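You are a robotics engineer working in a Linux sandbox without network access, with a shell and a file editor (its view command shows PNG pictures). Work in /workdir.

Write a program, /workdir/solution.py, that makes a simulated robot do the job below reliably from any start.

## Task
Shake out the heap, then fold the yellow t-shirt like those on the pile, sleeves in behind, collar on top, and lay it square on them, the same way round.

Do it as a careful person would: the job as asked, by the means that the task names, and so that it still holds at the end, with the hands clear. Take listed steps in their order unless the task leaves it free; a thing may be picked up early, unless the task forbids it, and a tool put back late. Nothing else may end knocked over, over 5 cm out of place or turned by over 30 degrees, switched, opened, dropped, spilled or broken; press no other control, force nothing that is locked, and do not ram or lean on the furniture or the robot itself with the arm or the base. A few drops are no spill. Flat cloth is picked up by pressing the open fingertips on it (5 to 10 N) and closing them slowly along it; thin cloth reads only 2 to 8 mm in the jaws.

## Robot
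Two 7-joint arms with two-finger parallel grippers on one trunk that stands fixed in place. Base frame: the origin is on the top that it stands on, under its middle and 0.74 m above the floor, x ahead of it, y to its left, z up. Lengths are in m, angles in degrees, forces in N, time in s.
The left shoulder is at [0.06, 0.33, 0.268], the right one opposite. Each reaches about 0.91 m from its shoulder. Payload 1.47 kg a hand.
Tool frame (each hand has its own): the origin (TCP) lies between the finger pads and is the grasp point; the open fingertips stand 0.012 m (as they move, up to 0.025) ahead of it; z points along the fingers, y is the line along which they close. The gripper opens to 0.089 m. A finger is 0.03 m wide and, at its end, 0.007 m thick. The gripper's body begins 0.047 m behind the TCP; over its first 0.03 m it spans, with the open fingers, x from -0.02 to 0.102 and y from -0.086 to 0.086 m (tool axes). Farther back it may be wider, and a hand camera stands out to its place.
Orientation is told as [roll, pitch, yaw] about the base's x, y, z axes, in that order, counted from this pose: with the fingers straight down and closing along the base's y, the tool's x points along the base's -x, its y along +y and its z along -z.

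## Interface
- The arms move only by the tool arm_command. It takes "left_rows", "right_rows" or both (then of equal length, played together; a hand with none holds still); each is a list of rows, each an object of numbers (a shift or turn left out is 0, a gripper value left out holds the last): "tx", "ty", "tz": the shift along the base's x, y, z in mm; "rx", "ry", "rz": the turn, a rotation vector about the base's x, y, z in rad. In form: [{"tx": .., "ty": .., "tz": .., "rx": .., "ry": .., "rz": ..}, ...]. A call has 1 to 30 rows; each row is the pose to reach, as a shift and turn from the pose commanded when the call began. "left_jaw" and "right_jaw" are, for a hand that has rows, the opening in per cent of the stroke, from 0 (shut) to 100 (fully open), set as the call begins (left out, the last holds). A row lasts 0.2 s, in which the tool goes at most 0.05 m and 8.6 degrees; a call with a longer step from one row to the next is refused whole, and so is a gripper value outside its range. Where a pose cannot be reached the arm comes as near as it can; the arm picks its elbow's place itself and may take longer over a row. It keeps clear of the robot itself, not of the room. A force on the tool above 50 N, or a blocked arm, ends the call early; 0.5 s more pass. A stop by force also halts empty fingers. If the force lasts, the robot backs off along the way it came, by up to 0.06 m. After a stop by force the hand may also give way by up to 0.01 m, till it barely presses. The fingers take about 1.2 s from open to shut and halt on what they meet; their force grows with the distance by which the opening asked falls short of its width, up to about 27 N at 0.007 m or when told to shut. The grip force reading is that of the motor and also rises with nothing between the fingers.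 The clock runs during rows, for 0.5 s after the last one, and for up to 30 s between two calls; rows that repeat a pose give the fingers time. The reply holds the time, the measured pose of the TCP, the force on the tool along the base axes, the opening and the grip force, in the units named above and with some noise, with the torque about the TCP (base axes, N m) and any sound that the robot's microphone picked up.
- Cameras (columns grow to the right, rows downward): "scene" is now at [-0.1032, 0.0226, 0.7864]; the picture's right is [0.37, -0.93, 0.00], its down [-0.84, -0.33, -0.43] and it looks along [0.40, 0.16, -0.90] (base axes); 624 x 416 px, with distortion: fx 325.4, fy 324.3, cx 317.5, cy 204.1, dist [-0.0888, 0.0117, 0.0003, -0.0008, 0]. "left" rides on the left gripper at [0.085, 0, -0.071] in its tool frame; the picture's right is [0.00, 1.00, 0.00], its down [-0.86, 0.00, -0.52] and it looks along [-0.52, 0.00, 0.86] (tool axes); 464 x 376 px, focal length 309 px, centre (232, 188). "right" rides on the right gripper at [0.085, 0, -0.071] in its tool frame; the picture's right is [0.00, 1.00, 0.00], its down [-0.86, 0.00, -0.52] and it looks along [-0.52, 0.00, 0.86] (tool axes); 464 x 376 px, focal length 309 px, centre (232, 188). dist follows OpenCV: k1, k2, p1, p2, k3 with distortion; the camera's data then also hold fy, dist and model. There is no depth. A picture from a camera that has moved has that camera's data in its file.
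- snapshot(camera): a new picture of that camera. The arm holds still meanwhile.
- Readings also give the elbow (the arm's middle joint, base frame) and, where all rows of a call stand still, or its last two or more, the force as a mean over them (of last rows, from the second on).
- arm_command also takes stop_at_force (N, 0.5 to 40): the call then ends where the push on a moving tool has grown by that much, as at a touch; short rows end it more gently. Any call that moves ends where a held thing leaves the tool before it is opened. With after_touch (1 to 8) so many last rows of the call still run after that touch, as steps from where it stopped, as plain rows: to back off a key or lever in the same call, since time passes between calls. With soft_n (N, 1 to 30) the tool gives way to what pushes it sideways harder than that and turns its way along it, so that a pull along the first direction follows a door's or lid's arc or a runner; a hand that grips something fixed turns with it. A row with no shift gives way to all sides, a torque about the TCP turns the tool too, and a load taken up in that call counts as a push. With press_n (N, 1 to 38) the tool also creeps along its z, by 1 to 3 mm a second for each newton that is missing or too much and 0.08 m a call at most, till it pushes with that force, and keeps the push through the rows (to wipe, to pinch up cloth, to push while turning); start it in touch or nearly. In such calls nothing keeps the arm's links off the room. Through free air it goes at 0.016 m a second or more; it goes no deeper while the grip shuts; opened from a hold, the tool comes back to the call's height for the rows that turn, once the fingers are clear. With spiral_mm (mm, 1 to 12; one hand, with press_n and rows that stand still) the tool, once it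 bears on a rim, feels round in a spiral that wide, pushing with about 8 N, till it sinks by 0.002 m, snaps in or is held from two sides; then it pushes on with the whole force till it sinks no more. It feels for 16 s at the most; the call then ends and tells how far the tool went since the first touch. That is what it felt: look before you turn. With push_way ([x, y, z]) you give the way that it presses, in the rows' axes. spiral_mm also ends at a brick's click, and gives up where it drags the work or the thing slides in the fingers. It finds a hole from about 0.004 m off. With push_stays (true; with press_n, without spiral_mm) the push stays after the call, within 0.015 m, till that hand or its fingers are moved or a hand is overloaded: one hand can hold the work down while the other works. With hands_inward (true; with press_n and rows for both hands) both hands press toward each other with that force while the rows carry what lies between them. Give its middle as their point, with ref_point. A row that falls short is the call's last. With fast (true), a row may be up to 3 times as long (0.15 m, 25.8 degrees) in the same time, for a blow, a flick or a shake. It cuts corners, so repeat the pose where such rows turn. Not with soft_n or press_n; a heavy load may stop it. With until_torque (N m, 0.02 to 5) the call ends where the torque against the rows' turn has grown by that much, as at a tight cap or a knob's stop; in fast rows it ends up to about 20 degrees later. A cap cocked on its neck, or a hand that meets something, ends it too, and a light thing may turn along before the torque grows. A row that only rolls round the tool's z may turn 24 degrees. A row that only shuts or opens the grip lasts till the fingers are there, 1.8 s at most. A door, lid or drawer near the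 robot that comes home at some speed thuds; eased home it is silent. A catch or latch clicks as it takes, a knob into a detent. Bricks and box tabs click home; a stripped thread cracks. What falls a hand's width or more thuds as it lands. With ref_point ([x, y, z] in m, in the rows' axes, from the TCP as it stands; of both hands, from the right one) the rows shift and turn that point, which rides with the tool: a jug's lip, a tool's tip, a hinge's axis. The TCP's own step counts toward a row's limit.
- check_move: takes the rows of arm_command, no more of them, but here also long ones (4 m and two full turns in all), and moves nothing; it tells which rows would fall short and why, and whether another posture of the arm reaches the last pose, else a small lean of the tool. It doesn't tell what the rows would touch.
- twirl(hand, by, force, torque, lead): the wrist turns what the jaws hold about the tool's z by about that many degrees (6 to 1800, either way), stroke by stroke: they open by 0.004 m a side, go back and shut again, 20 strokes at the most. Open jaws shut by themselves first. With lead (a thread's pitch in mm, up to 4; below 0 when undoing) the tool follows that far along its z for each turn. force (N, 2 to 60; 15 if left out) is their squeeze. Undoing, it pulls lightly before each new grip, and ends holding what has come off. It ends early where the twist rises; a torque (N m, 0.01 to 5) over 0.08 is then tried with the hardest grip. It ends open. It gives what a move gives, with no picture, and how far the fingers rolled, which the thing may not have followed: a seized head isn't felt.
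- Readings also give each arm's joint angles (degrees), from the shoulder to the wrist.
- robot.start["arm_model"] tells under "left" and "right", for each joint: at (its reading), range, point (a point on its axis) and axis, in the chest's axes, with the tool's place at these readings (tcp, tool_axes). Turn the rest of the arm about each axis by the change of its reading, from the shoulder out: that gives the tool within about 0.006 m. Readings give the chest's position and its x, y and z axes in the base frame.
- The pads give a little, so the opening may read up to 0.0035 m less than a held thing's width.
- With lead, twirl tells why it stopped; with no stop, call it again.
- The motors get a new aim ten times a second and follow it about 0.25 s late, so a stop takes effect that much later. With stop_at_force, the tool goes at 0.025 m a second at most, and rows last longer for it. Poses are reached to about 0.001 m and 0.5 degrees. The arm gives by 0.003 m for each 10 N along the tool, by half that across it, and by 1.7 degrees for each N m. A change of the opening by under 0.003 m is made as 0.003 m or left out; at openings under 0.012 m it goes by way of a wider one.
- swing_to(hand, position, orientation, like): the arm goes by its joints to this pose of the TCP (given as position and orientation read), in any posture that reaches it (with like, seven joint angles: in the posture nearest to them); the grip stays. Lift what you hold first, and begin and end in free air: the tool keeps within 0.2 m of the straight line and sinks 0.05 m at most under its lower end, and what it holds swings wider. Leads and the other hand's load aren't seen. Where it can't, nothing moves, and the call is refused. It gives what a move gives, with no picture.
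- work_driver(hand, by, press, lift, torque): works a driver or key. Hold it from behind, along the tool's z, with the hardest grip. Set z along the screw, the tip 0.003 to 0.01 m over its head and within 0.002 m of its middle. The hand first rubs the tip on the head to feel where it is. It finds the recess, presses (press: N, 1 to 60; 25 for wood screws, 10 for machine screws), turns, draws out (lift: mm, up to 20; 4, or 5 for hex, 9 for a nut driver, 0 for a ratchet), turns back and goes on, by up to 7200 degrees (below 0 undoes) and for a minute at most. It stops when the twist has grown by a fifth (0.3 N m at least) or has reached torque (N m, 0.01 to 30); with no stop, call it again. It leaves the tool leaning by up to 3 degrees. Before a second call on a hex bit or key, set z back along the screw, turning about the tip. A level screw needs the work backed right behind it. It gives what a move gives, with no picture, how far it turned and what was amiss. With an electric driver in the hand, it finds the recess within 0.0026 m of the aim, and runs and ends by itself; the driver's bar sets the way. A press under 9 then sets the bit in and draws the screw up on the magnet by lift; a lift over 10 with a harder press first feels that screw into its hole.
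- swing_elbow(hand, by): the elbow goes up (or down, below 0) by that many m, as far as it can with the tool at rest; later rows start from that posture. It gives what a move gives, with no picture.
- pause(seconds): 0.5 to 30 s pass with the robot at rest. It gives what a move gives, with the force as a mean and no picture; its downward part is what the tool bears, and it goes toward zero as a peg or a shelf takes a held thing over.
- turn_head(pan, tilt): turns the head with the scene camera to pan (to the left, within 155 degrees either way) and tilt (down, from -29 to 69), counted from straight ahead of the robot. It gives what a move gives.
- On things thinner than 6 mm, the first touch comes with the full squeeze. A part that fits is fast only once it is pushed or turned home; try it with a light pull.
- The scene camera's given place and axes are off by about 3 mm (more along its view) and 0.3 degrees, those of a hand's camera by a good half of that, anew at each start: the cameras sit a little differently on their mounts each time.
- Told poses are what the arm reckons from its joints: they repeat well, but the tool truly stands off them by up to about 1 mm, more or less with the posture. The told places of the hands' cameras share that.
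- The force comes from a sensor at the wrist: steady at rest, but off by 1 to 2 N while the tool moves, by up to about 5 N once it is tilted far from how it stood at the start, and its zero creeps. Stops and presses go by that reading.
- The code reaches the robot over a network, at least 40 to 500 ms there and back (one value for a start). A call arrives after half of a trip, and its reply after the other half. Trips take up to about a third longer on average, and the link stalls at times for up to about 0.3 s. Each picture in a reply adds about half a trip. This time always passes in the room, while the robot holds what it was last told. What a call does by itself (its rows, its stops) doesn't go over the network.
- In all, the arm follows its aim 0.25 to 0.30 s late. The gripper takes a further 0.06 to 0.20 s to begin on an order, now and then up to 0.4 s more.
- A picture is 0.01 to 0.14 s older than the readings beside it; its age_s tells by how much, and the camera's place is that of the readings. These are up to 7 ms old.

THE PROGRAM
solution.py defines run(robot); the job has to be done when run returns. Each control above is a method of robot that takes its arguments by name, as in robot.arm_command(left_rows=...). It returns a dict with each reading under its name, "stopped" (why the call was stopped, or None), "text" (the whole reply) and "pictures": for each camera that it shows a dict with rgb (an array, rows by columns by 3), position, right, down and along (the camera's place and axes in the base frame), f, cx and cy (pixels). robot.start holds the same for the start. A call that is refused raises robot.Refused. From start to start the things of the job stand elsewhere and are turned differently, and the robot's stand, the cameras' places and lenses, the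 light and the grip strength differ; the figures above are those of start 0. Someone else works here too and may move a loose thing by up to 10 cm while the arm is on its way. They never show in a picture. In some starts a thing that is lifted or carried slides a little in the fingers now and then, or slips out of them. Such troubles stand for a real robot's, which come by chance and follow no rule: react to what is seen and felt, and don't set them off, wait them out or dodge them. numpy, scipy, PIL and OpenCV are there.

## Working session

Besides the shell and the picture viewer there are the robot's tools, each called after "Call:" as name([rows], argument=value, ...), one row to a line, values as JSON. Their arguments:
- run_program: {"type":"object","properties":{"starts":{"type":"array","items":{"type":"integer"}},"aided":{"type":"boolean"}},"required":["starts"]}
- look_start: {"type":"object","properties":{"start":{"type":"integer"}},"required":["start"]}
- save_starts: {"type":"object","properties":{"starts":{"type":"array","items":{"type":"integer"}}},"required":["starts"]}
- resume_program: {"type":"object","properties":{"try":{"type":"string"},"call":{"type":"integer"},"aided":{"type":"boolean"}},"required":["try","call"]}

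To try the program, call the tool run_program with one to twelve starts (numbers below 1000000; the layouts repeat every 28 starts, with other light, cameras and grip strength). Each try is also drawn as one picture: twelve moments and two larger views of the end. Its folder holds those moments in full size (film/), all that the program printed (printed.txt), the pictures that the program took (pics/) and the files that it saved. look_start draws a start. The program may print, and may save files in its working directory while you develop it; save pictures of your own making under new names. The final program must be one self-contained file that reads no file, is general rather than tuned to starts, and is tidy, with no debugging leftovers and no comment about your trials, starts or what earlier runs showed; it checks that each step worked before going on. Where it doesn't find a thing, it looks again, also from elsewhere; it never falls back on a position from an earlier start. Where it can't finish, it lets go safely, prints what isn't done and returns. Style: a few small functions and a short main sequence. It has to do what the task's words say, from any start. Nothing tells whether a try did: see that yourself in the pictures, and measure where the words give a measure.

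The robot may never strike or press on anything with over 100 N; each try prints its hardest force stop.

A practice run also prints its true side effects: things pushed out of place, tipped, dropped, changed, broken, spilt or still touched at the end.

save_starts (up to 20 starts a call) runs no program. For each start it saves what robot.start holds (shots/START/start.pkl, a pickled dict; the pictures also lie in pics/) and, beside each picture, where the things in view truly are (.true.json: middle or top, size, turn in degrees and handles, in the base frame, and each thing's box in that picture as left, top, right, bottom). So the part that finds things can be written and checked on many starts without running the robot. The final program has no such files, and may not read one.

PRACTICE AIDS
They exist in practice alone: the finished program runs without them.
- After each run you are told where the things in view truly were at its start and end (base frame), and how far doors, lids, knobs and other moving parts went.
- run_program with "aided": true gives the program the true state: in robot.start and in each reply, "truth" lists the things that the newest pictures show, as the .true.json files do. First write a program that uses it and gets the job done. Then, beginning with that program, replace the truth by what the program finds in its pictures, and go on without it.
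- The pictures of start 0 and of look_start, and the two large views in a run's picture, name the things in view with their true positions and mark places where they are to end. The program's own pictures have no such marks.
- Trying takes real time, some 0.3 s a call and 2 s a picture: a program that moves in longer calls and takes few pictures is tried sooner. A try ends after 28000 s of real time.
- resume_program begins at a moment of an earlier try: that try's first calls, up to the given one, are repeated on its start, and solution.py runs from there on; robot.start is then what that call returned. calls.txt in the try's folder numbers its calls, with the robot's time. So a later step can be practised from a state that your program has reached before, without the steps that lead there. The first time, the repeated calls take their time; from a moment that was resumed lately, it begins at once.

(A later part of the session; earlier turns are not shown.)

View /workdir/tmp/a.png

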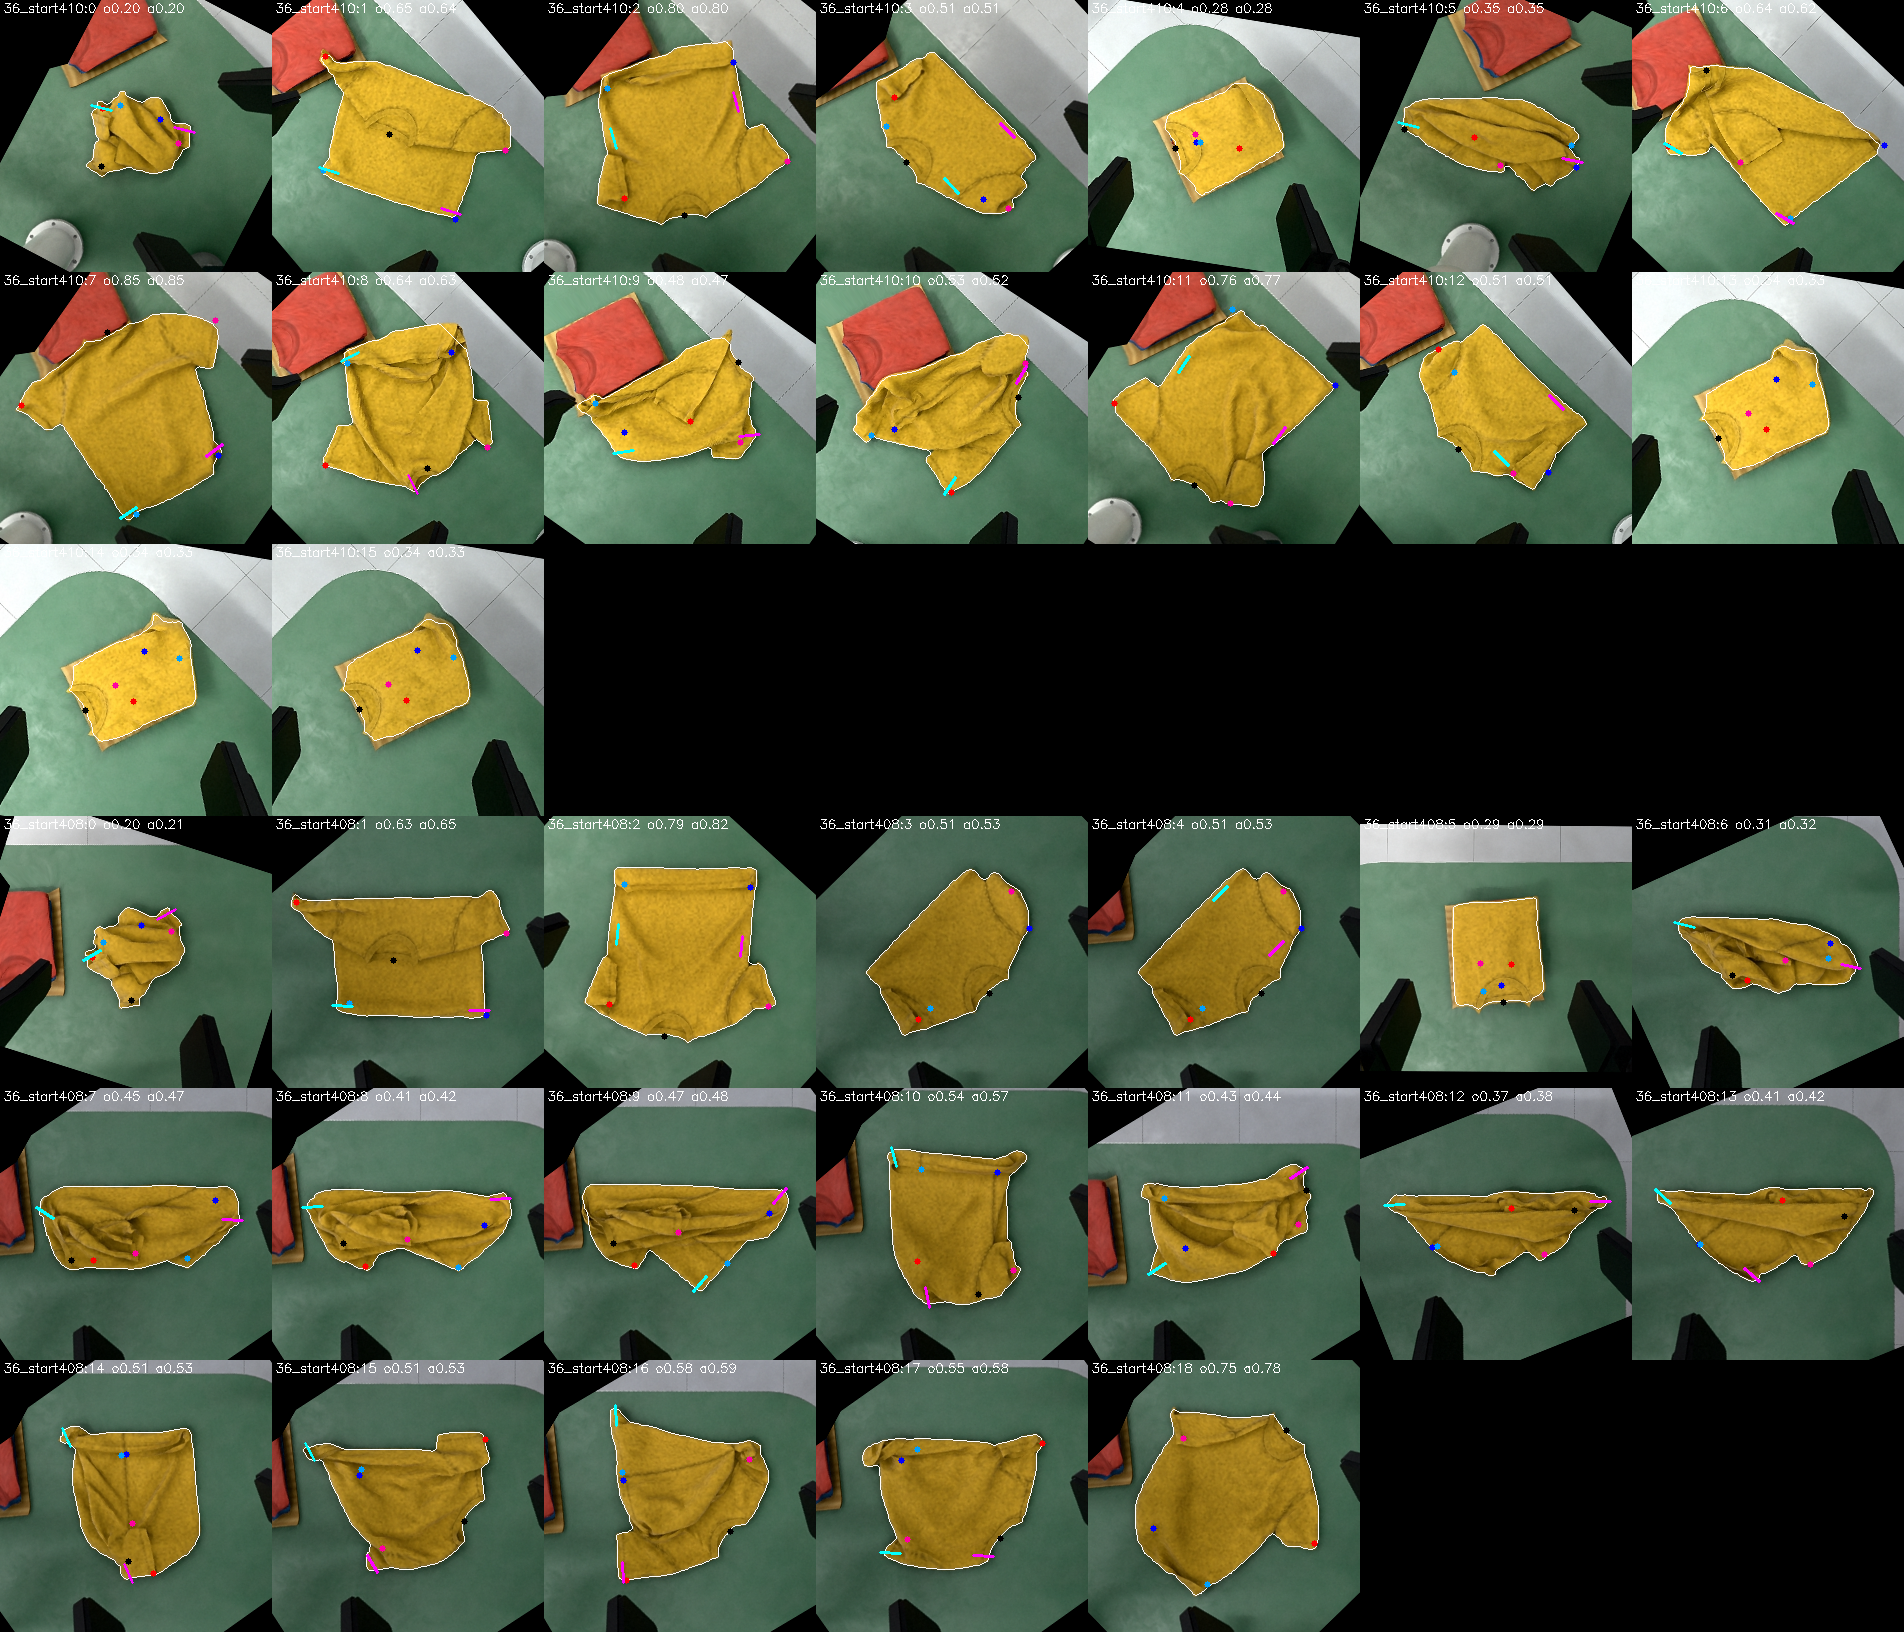

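```bash
cd /workdir; wc -l src/*.py; cat src/a_base.py src/b_arms.py
```

```text
  115 src/a_base.py
  171 src/b_arms.py
  211 src/c_see.py
  489 src/d_steps.py
    9 src/devrun.py
   56 src/e_main.py
   42 src/exp.py
   26 src/exp2.py
    8 src/exp3.py
   31 src/exp3s.py
    7 src/exp4.py
    5 src/exp5.py
   40 src/exp6.py
   41 src/exp7.py
    5 src/exp8.py
   73 src/harness.py
   16 src/res.py
   13 src/stereo.py
 1358 total
"""Shake out a t-shirt, fold it like those on the pile and lay it square on them.

Every step is one two-handed hold: pinch the cloth at two spots, let it hang, lay it down.
Held by its corners the shirt is spread face up; held across its middle it falls in half;
held along one side crease that side drops behind, and the other side is turned under as the
shirt is laid on the pile.

Lengths are in m and angles in degrees. A pose on the table is (x, y, angle); points given
in a pose's frame are (along, across). A chart is an array over GRID, seen from above.
"""
from collections import namedtuple
from contextlib import suppress
from itertools import combinations, product

import cv2
import numpy as np
from scipy.spatial.transform import Rotation

HANDS = ("left", "right")
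SIDE = {"left": 1, "right": -1}
SHOULDER = {hand: np.array([0.06, 0.33 * SIDE[hand], 0.268]) for hand in HANDS}
TIP = 0.024                     # fingertips ahead of the TCP
CAMERA = np.array([0.085, 0, -0.071 - TIP])     # hand camera from the fingertips, tool axes
CAMERA_TILT = 31
HOVER = 0.16                    # fingertip height that clears everything on the table
HOLDS = 36                      # the most that the job may take
STAGE = np.array([0.33, 0.0])   # where the shirt is shaken
HIGH = 0.5                      # fingertip height at which the shirt hangs clear of the pile

LENGTH, WIDTH, AREA = 0.44, 0.32, 0.148         # the shirt, spread flat
PILE_LENGTH, PILE_WIDTH, PILE_TOP = 0.229, 0.189, 0.05
BOARD_WIDTH = 0.22
SEAM_TO_FOLD = 0.16             # from the bottom of the collar's seam to the fold across
CREASE = 0.087                  # from the shirt's middle to a side crease
WAY_OVER_PILE = [                # of the held crease: across the pile, height above it, twist
    (0.075, 0.33, 4), (0.025, 0.24, 4), (-0.135, 0.175, 4), (-0.1, 0.18, 4), (0.048, 0.028, 0), (0.068, 0.018, 0)]

CELL = 0.002
XS, YS = np.arange(-0.2, 0.95, CELL), np.arange(-0.65, 0.75, CELL)
GRID = np.stack(np.meshgrid(XS, YS, indexing="ij"), axis=-1)


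class Setback(Exception):
    """A step did not work."""


# ---------------------------------------------------------------- geometry

def unit(angle):
    return np.array([np.cos(np.radians(angle)), np.sin(np.radians(angle))])


def azimuth(vector):
    return float(np.degrees(np.arctan2(vector[1], vector[0])))


def wrap(angle):
    return (angle + 180) % 360 - 180


def length(vectors):
    return np.linalg.norm(vectors, axis=-1)


def axes(angle):
    return np.array([unit(angle), unit(angle + 90)])


def place(pose, points):
    """From the pose's frame to the base frame."""
    return np.asarray(points) @ axes(pose[2]) + pose[:2]


def local(pose, points):
    """From the base frame to the pose's frame."""
    return (np.asarray(points) - pose[:2]) @ axes(pose[2]).T


def lattice(along, across):
    return np.stack(np.meshgrid(along, across, indexing="ij"), axis=-1)


def at(chart, points):
    """The chart's values at these points."""
    cells = np.rint((np.asarray(points) - GRID[0, 0]) / CELL).astype(int)
    return chart[np.clip(cells[..., 0], 0, len(XS) - 1), np.clip(cells[..., 1], 0, len(YS) - 1)]


def blur(chart, sigma):
    return cv2.GaussianBlur(chart.astype(np.float32), (0, 0), sigma / CELL)


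def depth_inside(mask):
    """Distance from the mask's border, negative outside."""
    inner, outer = (cv2.distanceTransform(m.astype(np.uint8), cv2.DIST_L2, 5) for m in (mask, ~mask))
    return (inner - outer) * CELL


def lack(value, wanted, scale):
    """A cost that grows as the value falls short of the wanted one."""
    return (np.maximum(wanted - value, 0) / scale) ** 2


def cheapest_pose(terms, centre, radius, step, angles, angle_cost=lambda angle: 0):
    """The pose with the least cost, and that cost; each term is (chart, points), taken as a mean."""
    shifts = np.arange(-radius, radius + step / 2, step)
    origins = lattice(shifts, shifts).reshape(-1, 1, 2) + centre
    best, least = None, np.inf
    for angle in angles:
        cost = angle_cost(angle) + sum(at(chart, origins + np.reshape(points, (-1, 2)) @ axes(angle)).mean(axis=1)
                                       for chart, points in terms)
        if cost.min() < least:
            best, least = np.array([*origins[cost.argmin(), 0], angle]), float(cost.min())
    return best, least


# ---------------------------------------------------------------- moving

def wrist_span(hand, tip, lean):
    """How far from the shoulder the wrist has to be for this fingertip place and lean."""
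    tilt = np.radians(length(lean))
    pointing = np.array([*unit(azimuth(lean)) * np.sin(tilt), -np.cos(tilt)])
    arm = tip - (TIP + 0.247) * pointing - SHOULDER[hand]
    along = arm @ pointing
    return np.hypot(along, length(arm - along * pointing) - 0.076)


def reachable_lean(hand, tip, lean):
    """The wished lean, changed as far as a very near or very far place demands."""
    radial = (tip - SHOULDER[hand])[:2]
    outward = radial / length(radial)
    most_outward = np.interp(length(radial), (0.1, 0.23, 0.3, 0.4), (-39, 0, 35, 90))
    lean = lean - outward * max(0, lean @ outward - most_outward)
    for share in np.linspace(0, 1, 101):
        changed = lean + (85 * outward - lean) * share
        if wrist_span(hand, tip, changed) <= 0.615:
            break
    return changed


def lean_rotation(lean):
    return Rotation.from_rotvec([lean[1], -lean[0], 0], degrees=True)


def tool_rotation(turn, lean):
    return lean_rotation(lean) * Rotation.from_euler("xz", [180, turn], degrees=True)


def tool_pose(hand, way):
    rotation = tool_rotation(way[3], reachable_lean(hand, way[:3], way[4:]))
    return way[:3] - rotation.apply([0, 0, TIP]), rotation


def wrist_turn(hand, point, turn):
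    """How far the camera's side is turned from pointing away from the arm's foot."""
    return wrap(turn - azimuth(point[:2] - SHOULDER[hand][:2]))


class Arms:
    """Moves the hands along way points: fingertip x, y, z, the side that the hand's camera
    is on (an azimuth), and the lean of the fingers toward x and y."""

    TOLD_ZERO = Rotation.from_euler("y", 180, degrees=True)

    def __init__(self, robot):
        self.robot, self.reading, self.pose, self.way = robot, robot.start, {}, {}
        self.sync(HANDS)

    def sync(self, hands):
        """Go on from where the hands truly are."""
        for hand in hands:
            position = np.array(self.reading[hand + "_position"], float)
            rotation = Rotation.from_euler("xyz", self.reading[hand + "_orientation"], degrees=True) * self.TOLD_ZERO
            pointing = rotation.apply([0, 0, 1])
            lean = unit(azimuth(pointing)) * np.degrees(np.arccos(np.clip(-pointing[2], -1, 1)))
            turn = azimuth((lean_rotation(lean).inv() * rotation).apply([1, 0, 0]))
            self.pose[hand] = position, rotation
            self.way[hand] = np.array([*position + TIP * pointing, turn, *lean])

    def holds(self, hand):
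        return 0.001 < self.reading[hand + "_finger_gap"] < 0.03

    def pair(self):
        """The middle between the fingertips, the azimuth from right to left, and their distance."""
        left, right = (self.way[hand][:3] for hand in HANDS)
        return (left + right) / 2, 90 + wrap(azimuth(left - right) - 90), length((left - right)[:2])

    def rows(self, hand, ways):
        position, rotation = self.pose[hand]
        poses = [tool_pose(hand, np.array(way, float)) for way in ways]
        steps = [[*(p - position) * 1000, *(r * rotation.inv()).as_rotvec()] for p, r in poses]
        return [dict(zip(("tx", "ty", "tz", "rx", "ry", "rz"), map(float, step))) for step in steps]

    def can_reach(self, hand, way):
        return "fall short" not in self.robot.check_move(**{hand + "_rows": self.rows(hand, [way])})["text"]

    def play(self, ways, jaw=None, **options):
        """One row for each way point."""
        for first in range(0, len(next(iter(ways.values()))), 30):
            call = dict(options)
            for hand, points in ways.items():
                call[hand + "_rows"] = self.rows(hand, points[first:first + 30])
                if jaw is not None:
                    call[hand + "_jaw"] = jaw
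                self.way[hand] = np.array(points[first:first + 30][-1])
                self.pose[hand] = tool_pose(hand, self.way[hand])
            with suppress(self.robot.Refused):
                self.reading = self.robot.arm_command(**call)
            missed = max(length(self.reading[hand + "_position"] - self.pose[hand][0]) for hand in ways)
            if missed > 0.003 or self.reading["stopped"]:
                self.sync(ways)
            if "press_n" in options or ("stop_at_force" in options and self.reading["stopped"]):
                return
            if missed > 0.025 or self.reading["stopped"]:
                raise Setback("a move of the arms fell short")

    def move(self, paths, step=0.042, **options):
        """Straight from way point to way point, the hands in step; what a point leaves out is kept."""
        rows, last = {hand: [] for hand in paths}, {hand: self.way[hand] for hand in paths}
        shares = np.linspace(0, 1, 31)
        for points in zip(*(np.atleast_2d(path) for path in paths.values())):
            goal = {hand: np.array([*point, *last[hand][len(point):]]) for hand, point in zip(paths, points)}
            effort = np.full(30, 1e-6)
            for hand in paths:
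                poses = [tool_pose(hand, last[hand] + (goal[hand] - last[hand]) * share) for share in shares]
                effort = np.maximum(effort, [max(length(p - q) / step, np.degrees((r * s.inv()).magnitude()) / 6.5)
                                             for (p, r), (q, s) in zip(poses, poses[1:])])
            total = np.r_[0, np.cumsum(effort)]
            for share in np.interp(np.linspace(0, total[-1], int(np.ceil(total[-1])) + 1)[1:], total, shares):
                for hand in paths:
                    rows[hand].append(last[hand] + (goal[hand] - last[hand]) * share)
            last = goal
        self.play(rows, **options)

    def shift(self, hands, by, **options):
        self.move({hand: self.way[hand][:3] + by for hand in hands}, **options)

    def stay(self, hands, rows, **options):
        self.play({hand: [self.way[hand]] * rows for hand in hands}, **options)

    def carry(self, path, **options):
        """Both hands as a pair through (x, y, z, azimuth of their line, span), leaning to keep the wrists apart."""
        middle, start_line, span = self.pair()
        paths, last = {hand: [] for hand in HANDS}, np.array([*middle, start_line, span])
        for goal in path:
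            goal = np.array([*goal, *last[len(goal):]])
            for x, y, z, line, span in np.linspace(last, goal, int(abs(goal[3] - last[3]) / 15) + 2)[1:]:
                leftward = unit(azimuth((x, y)) + 90)
                apart = max(0.185 - span, 0) * unit(line) + max(0.05 - span * unit(line) @ leftward, 0) * leftward
                for hand, side in SIDE.items():
                    spot = (x, y) + side * span / 2 * unit(line)
                    paths[hand].append([*spot, z, self.way[hand][3] + line - start_line, *-side * 130 * apart])
            last = goal
        self.move(paths, **options)

    def swing(self, hand, way):
        """Take an empty hand through free air to the way point, elbow up; False if there is no way."""
        position, rotation = tool_pose(hand, np.array(way, float))
        bearing = azimuth(position - SHOULDER[hand])
        like = [-SIDE[hand] * bearing, 0, 0, 100, 0, 80, SIDE[hand] * wrist_turn(hand, position, way[3])]
        orientation = (rotation * self.TOLD_ZERO).as_euler("xyz", degrees=True)
        try:
            self.reading = self.robot.swing_to(hand=hand, position=position.tolist(),
                                               orientation=orientation.tolist(), like=list(map(float, like)))
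        except self.robot.Refused:
            return False
        self.sync([hand])
        return length(self.pose[hand][0] - position) < 0.01

    def raise_elbows(self):
        """Near its own foot an arm lets its elbow sink sideways; bring it back up."""
        for hand in HANDS:
            if abs(self.reading[hand + "_joint angles"][2]) > 25:
                with suppress(self.robot.Refused):
                    self.reading = self.robot.swing_elbow(hand=hand, by=0.2)

    def park(self, hands=HANDS):
        """Out of the scene camera's view of the table, with open fingers."""
        for hand in [*hands, hands[0]]:
            rest = np.array([0.18, 0.68 * SIDE[hand], 0.3])
            if length(self.way[hand][:3] - rest) > 0.02:
                self.swing(hand, [*rest, 70 * SIDE[hand], 0, 0])

    def picture(self, camera):
        return self.robot.snapshot(camera=camera)["pictures"][camera]
```

```bash
cd /workdir; cat src/c_see.py
```

```text
# ---------------------------------------------------------------- seeing

def mirrored(*half):
    """A line that is symmetric about its frame's first axis, from one half of its corners."""
    return np.array([*half, *[(along, -across) for along, across in reversed(half) if across]])


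PILE_OUTLINE = [mirrored((-0.106, 0), (-0.106, 0.08), (-0.09, 0.087), (0.088, 0.09), (0.111, 0.05), (0.102, 0.02))]
FLAT_OUTLINE = [mirrored((0.17, 0.132), (0.22, 0.052), (0.207, 0)), mirrored((0, -0.154), (-0.21, -0.154))]
HALF_OUTLINE = [mirrored((0.04, -0.16), (0, -0.16)), mirrored((0.232, 0.053), (0.219, 0))]

Shirt = namedtuple("Shirt", "mask view picture")


def from_above(picture, heights):
    """The picture's colours on a surface of these heights, as a chart; black where it doesn't show it."""
    rays = np.dstack([GRID, np.broadcast_to(heights, GRID.shape[:2])]) - picture["position"]
    ahead = np.maximum(rays @ picture["along"], 1e-3)
    x, y = rays @ picture["right"] / ahead, rays @ picture["down"] / ahead
    k1, k2, p1, p2, k3 = picture.get("dist", np.zeros(5))
    r = np.minimum(x * x + y * y, 3)
    radial = 1 + k1 * r + k2 * r ** 2 + k3 * r ** 3
    column = picture["cx"] + picture["f"] * (x * radial + 2 * p1 * x * y + p2 * (r + 2 * x * x))
    row = picture["cy"] + picture.get("fy", picture["f"]) * (y * radial + p1 * (r + 2 * y * y) + 2 * p2 * x * y)
    return cv2.remap(picture["rgb"].astype(np.float32), column.astype(np.float32), row.astype(np.float32),
                     cv2.INTER_LINEAR)


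def tidy(mask):
    """Without specks, thin strips and cracks."""
    mask = mask.astype(np.uint8)
    for operation, size in ((cv2.MORPH_OPEN, 7), (cv2.MORPH_CLOSE, 7)):
        mask = cv2.morphologyEx(mask, operation, cv2.getStructuringElement(cv2.MORPH_ELLIPSE, (size, size)))
    return mask > 0


def contour_of(mask):
    """The outer border of the mask's largest piece, as cells."""
    contours = cv2.findContours(mask.astype(np.uint8), cv2.RETR_EXTERNAL, cv2.CHAIN_APPROX_NONE)[0]
    return max(contours, key=cv2.contourArea) if contours else np.zeros((1, 1, 2), np.int32)


def filled(contour):
    return cv2.fillPoly(np.zeros(GRID.shape[:2], np.uint8), [contour], 1) > 0


def centre_of(mask):
    return GRID[mask].mean(axis=0)


def area_of(mask):
    return mask.sum() * CELL ** 2


def extent(mask, pose, axis, middle, half_width):
    """From where to where the mask reaches along one axis of the pose, within a band of the other."""
    points = local(pose, GRID[mask])
    band = points[np.abs(points[:, 1 - axis] - middle) < half_width, axis]
    return np.array([band.min(), band.max()] if len(band) else [0.0, 0.0])


def is_green(view):
    red, green, blue = np.moveaxis(view, -1, 0)
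    return tidy((green > 1.12 * red) & (green > 1.05 * blue) & (green > 30))


def is_red(view):
    red, green, blue = np.moveaxis(view, -1, 0)
    return tidy((green < 0.6 * red) & (green - blue < 0.3 * (red - blue)) & (blue < 0.65 * red) & (red > 60))


def is_yellow(view, site):
    """The shirt's colour. The board under the pile is redder than the cloth, and paler at the same brightness."""
    red, green, blue = (blur(channel, 0.0015) + 1 for channel in np.moveaxis(view, -1, 0))
    hue = (green - blue) / np.maximum(red - blue, 1)
    rough = (site.from_edge > -0.02) & (blue < 0.68 * red) & (hue > 0.55) & (hue < 1.05) & (red > 30)
    core = depth_inside(rough) > 0.015
    if not core.any():
        return core
    vivid = red / np.median(red[core]) - 1.8 * (blue / red - np.median((blue / red)[core]))
    like_cloth = (hue > np.percentile(hue[core], 30) - 0.055) & (vivid > 0.56)
    sure = tidy(rough & (like_cloth | (np.abs(site.from_pile) > 0.032)))
    return tidy(sure | rough & (depth_inside(depth_inside(sure) > -0.025) > 0.025))


def is_hidden(view):
    """Outside the picture or behind the black fingers."""
    return depth_inside(tidy(view.max(axis=-1) < 42)) > -0.006


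def fit_outline(mask, lines, radius, known=True, angles=range(0, 360, 5)):
    """The pose at which the mask's border best follows the lines (drawn clockwise), and the share that does."""
    inner, outer = [], []
    for line in lines:
        for start, end in zip(line, line[1:]):
            inward = unit(azimuth(end - start) - 90)
            for point in np.linspace(start, end, int(length(end - start) / 0.015) + 3)[1:-1]:
                inner += [point + inward * gap for gap in (0.004, 0.012, 0.025)]
                outer += [point - inward * gap for gap in (0.004, 0.012, 0.025)]
    chart = blur(np.where(known, mask - 0.5, 0), 0.003)
    terms = [(-chart, inner), (chart, outer)]
    pose, _ = cheapest_pose(terms, centre_of(mask), radius, 0.008, angles)
    pose, cost = cheapest_pose(terms, pose[:2], 0.008, 0.001, pose[2] + np.arange(-4, 4.1, 0.5))
    return pose, -cost


def find_seam(view, mask, pose, along):
    """The bottom of the dark seam round the front of the neck, near this point of the pose, and how clear it is."""
    brightness = np.log(view.sum(axis=-1) + 10)
    dark = np.clip((blur(brightness, 0.005) - blur(brightness, 0.0012)) / 0.03, -1, 1) * (depth_inside(mask) > 0.005)
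    turns = np.radians(np.linspace(-70, 70, 29))
    seam, cost = min((cheapest_pose([(-dark, np.c_[depth * (1 - np.cos(turns)), width * np.sin(turns)])],
                                    place(pose, (along, 0)), 0.036, 0.0015, pose[2] + np.arange(-16, 17, 4))
                      for depth, width in ((0.063, 0.057), (0.052, 0.06), (0.07, 0.05))), key=lambda fit: fit[1])
    return local(pose, seam[:2]), -cost


def close_picture(arms, spot, height):
    """A hand camera's picture from straight above the spot, or None if no hand gets there."""
    for hand in sorted(HANDS, key=lambda hand: abs(length(spot - SHOULDER[hand][:2]) - 0.45)):
        for turn in azimuth(spot - SHOULDER[hand][:2]) + np.array([0, -40, 40]):
            lean = unit(turn) * CAMERA_TILT
            tip = np.array([*spot - unit(turn) * 0.07 * height, height]) - tool_rotation(turn, lean).apply(CAMERA)
            if length(reachable_lean(hand, tip, lean) - lean) < 8 and arms.swing(hand, [*tip, turn, *lean]):
                if arms.reading[hand + "_finger_gap"] < 0.085:
                    arms.stay([hand], 1, jaw=100)
                picture = arms.picture(hand)
                arms.park([hand])
                return picture
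    return None


class Site:
    """The table and the pile, and what it costs to lay cloth, hold a hand or pinch at each place."""

    def __init__(self, arms):
        self.arms, self.slid = arms, 0.0
        arms.park()
        for pan, tilt in ((10, 64), (35, 55), (-25, 55)):
            arms.robot.turn_head(pan=pan, tilt=tilt)
            scene = arms.picture("scene")
            self.table = filled(cv2.convexHull(contour_of(is_green(from_above(scene, 0)))))
            self.pile = self.pile_in(scene)
            if self.pile is not None:
                self.measure_pile()
                return
        raise Setback("the pile was not found")

    def pile_in(self, picture):
        """The pose of the pile's top shirt, pointing to its collar, if the picture shows it."""
        view = from_above(picture, PILE_TOP - 0.005)
        red = filled(contour_of(is_red(view) & self.table))
        if area_of(red) < 0.03:
            return None
        pose, match = fit_outline(red, PILE_OUTLINE, 0.024)
        turned = np.array([*place(pose, (0.005, 0)), pose[2] + 180])
        return max(pose, turned, key=lambda pose: find_seam(view, red, pose, 0.045)[1]) if match > 0.7 else None

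    def measure_pile(self):
        """Fix the pile's pose from a close picture."""
        picture = close_picture(self.arms, self.pile[:2], 0.42)
        exact = self.pile_in(picture) if picture else None
        if exact is not None:
            self.pile = exact
        self.draw_charts()

    def draw_charts(self):
        on_pile = (np.abs(local(self.pile, GRID)) < (PILE_LENGTH / 2, PILE_WIDTH / 2)).all(axis=-1)
        self.from_pile, self.from_edge = -depth_inside(on_pile), depth_inside(self.table)
        self.drape = PILE_TOP * np.clip(1 - self.from_pile / 0.04, 0, 1)
        self.floor = 0.01 + (PILE_TOP + 0.01) * np.clip(1 - (self.from_pile - 0.035) / 0.03, 0, 1)
        from_post = length(GRID - (0.01, 0))
        from_foot = {hand: length(GRID - SHOULDER[hand][:2]) for hand in HANDS}
        on_robot = (from_post < 0.075) | (np.minimum(*from_foot.values()) < 0.085)
        overhang = 1.5 * ~self.table + lack(self.from_edge, 0, 0.06)
        self.cloth_cost = blur(overhang + 2.0 * (self.from_pile < 0.02) + 8.0 * on_robot, 0.01)
        ground = np.minimum(lack(self.from_pile, 0.1, 0.04), 4) + np.minimum(lack(self.from_edge, 0.05, 0.028), 6)
        self.hand_cost, self.pinch_cost = {}, {}
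        for hand, other in zip(HANDS, reversed(HANDS)):
            far = lack(-from_foot[hand], -0.55, 0.3)
            self.hand_cost[hand] = (lack(from_foot[hand], 0.2, 0.05) + lack(from_foot[other], 0.23, 0.05)
                                    + lack(from_post, 0.16, 0.05) + lack(GRID[..., 0], 0.08, 0.05) + far)
            self.pinch_cost[hand] = (lack(from_foot[hand], 0.25, 0.04) + lack(from_foot[other], 0.28, 0.06)
                                     + lack(from_foot[other], 0.255, 0.02).clip(max=4)
                                     + lack(from_post, 0.18, 0.05) + 2 * far + ground)

    def look(self):
        """The shirt as it lies now. Also follows the pile, should it have been moved."""
        self.arms.park()
        picture = self.arms.picture("scene")
        pile = self.pile_in(picture)
        if pile is not None and length(pile[:2] - self.pile[:2]) > 0.025:
            self.pile = pile
            self.measure_pile()
        view = from_above(picture, self.drape + 0.005)
        self.bare = depth_inside(is_green(from_above(picture, 0))) > 0.006
        mask = filled(contour_of(is_yellow(view, self)))
        if area_of(mask) < 0.005:
            raise Setback("the shirt is not to be seen on the table")
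        close = close_picture(self.arms, centre_of(mask), 0.45 if area_of(mask) < 0.06 else 0.54)
        if close:
            picture, view = close, from_above(close, self.drape + 0.005)
            mask = filled(contour_of(tidy(is_yellow(view, self) | is_hidden(view) & mask)))
        return Shirt(mask, view, picture)

    def check_unmoved(self):
        """No cloth may lie where the last look showed the bare table."""
        view = from_above(self.arms.picture("scene"), 0)
        if area_of((is_yellow(view, self) | is_red(view)) & self.bare) > 0.001:
            raise Setback("something was moved")
```

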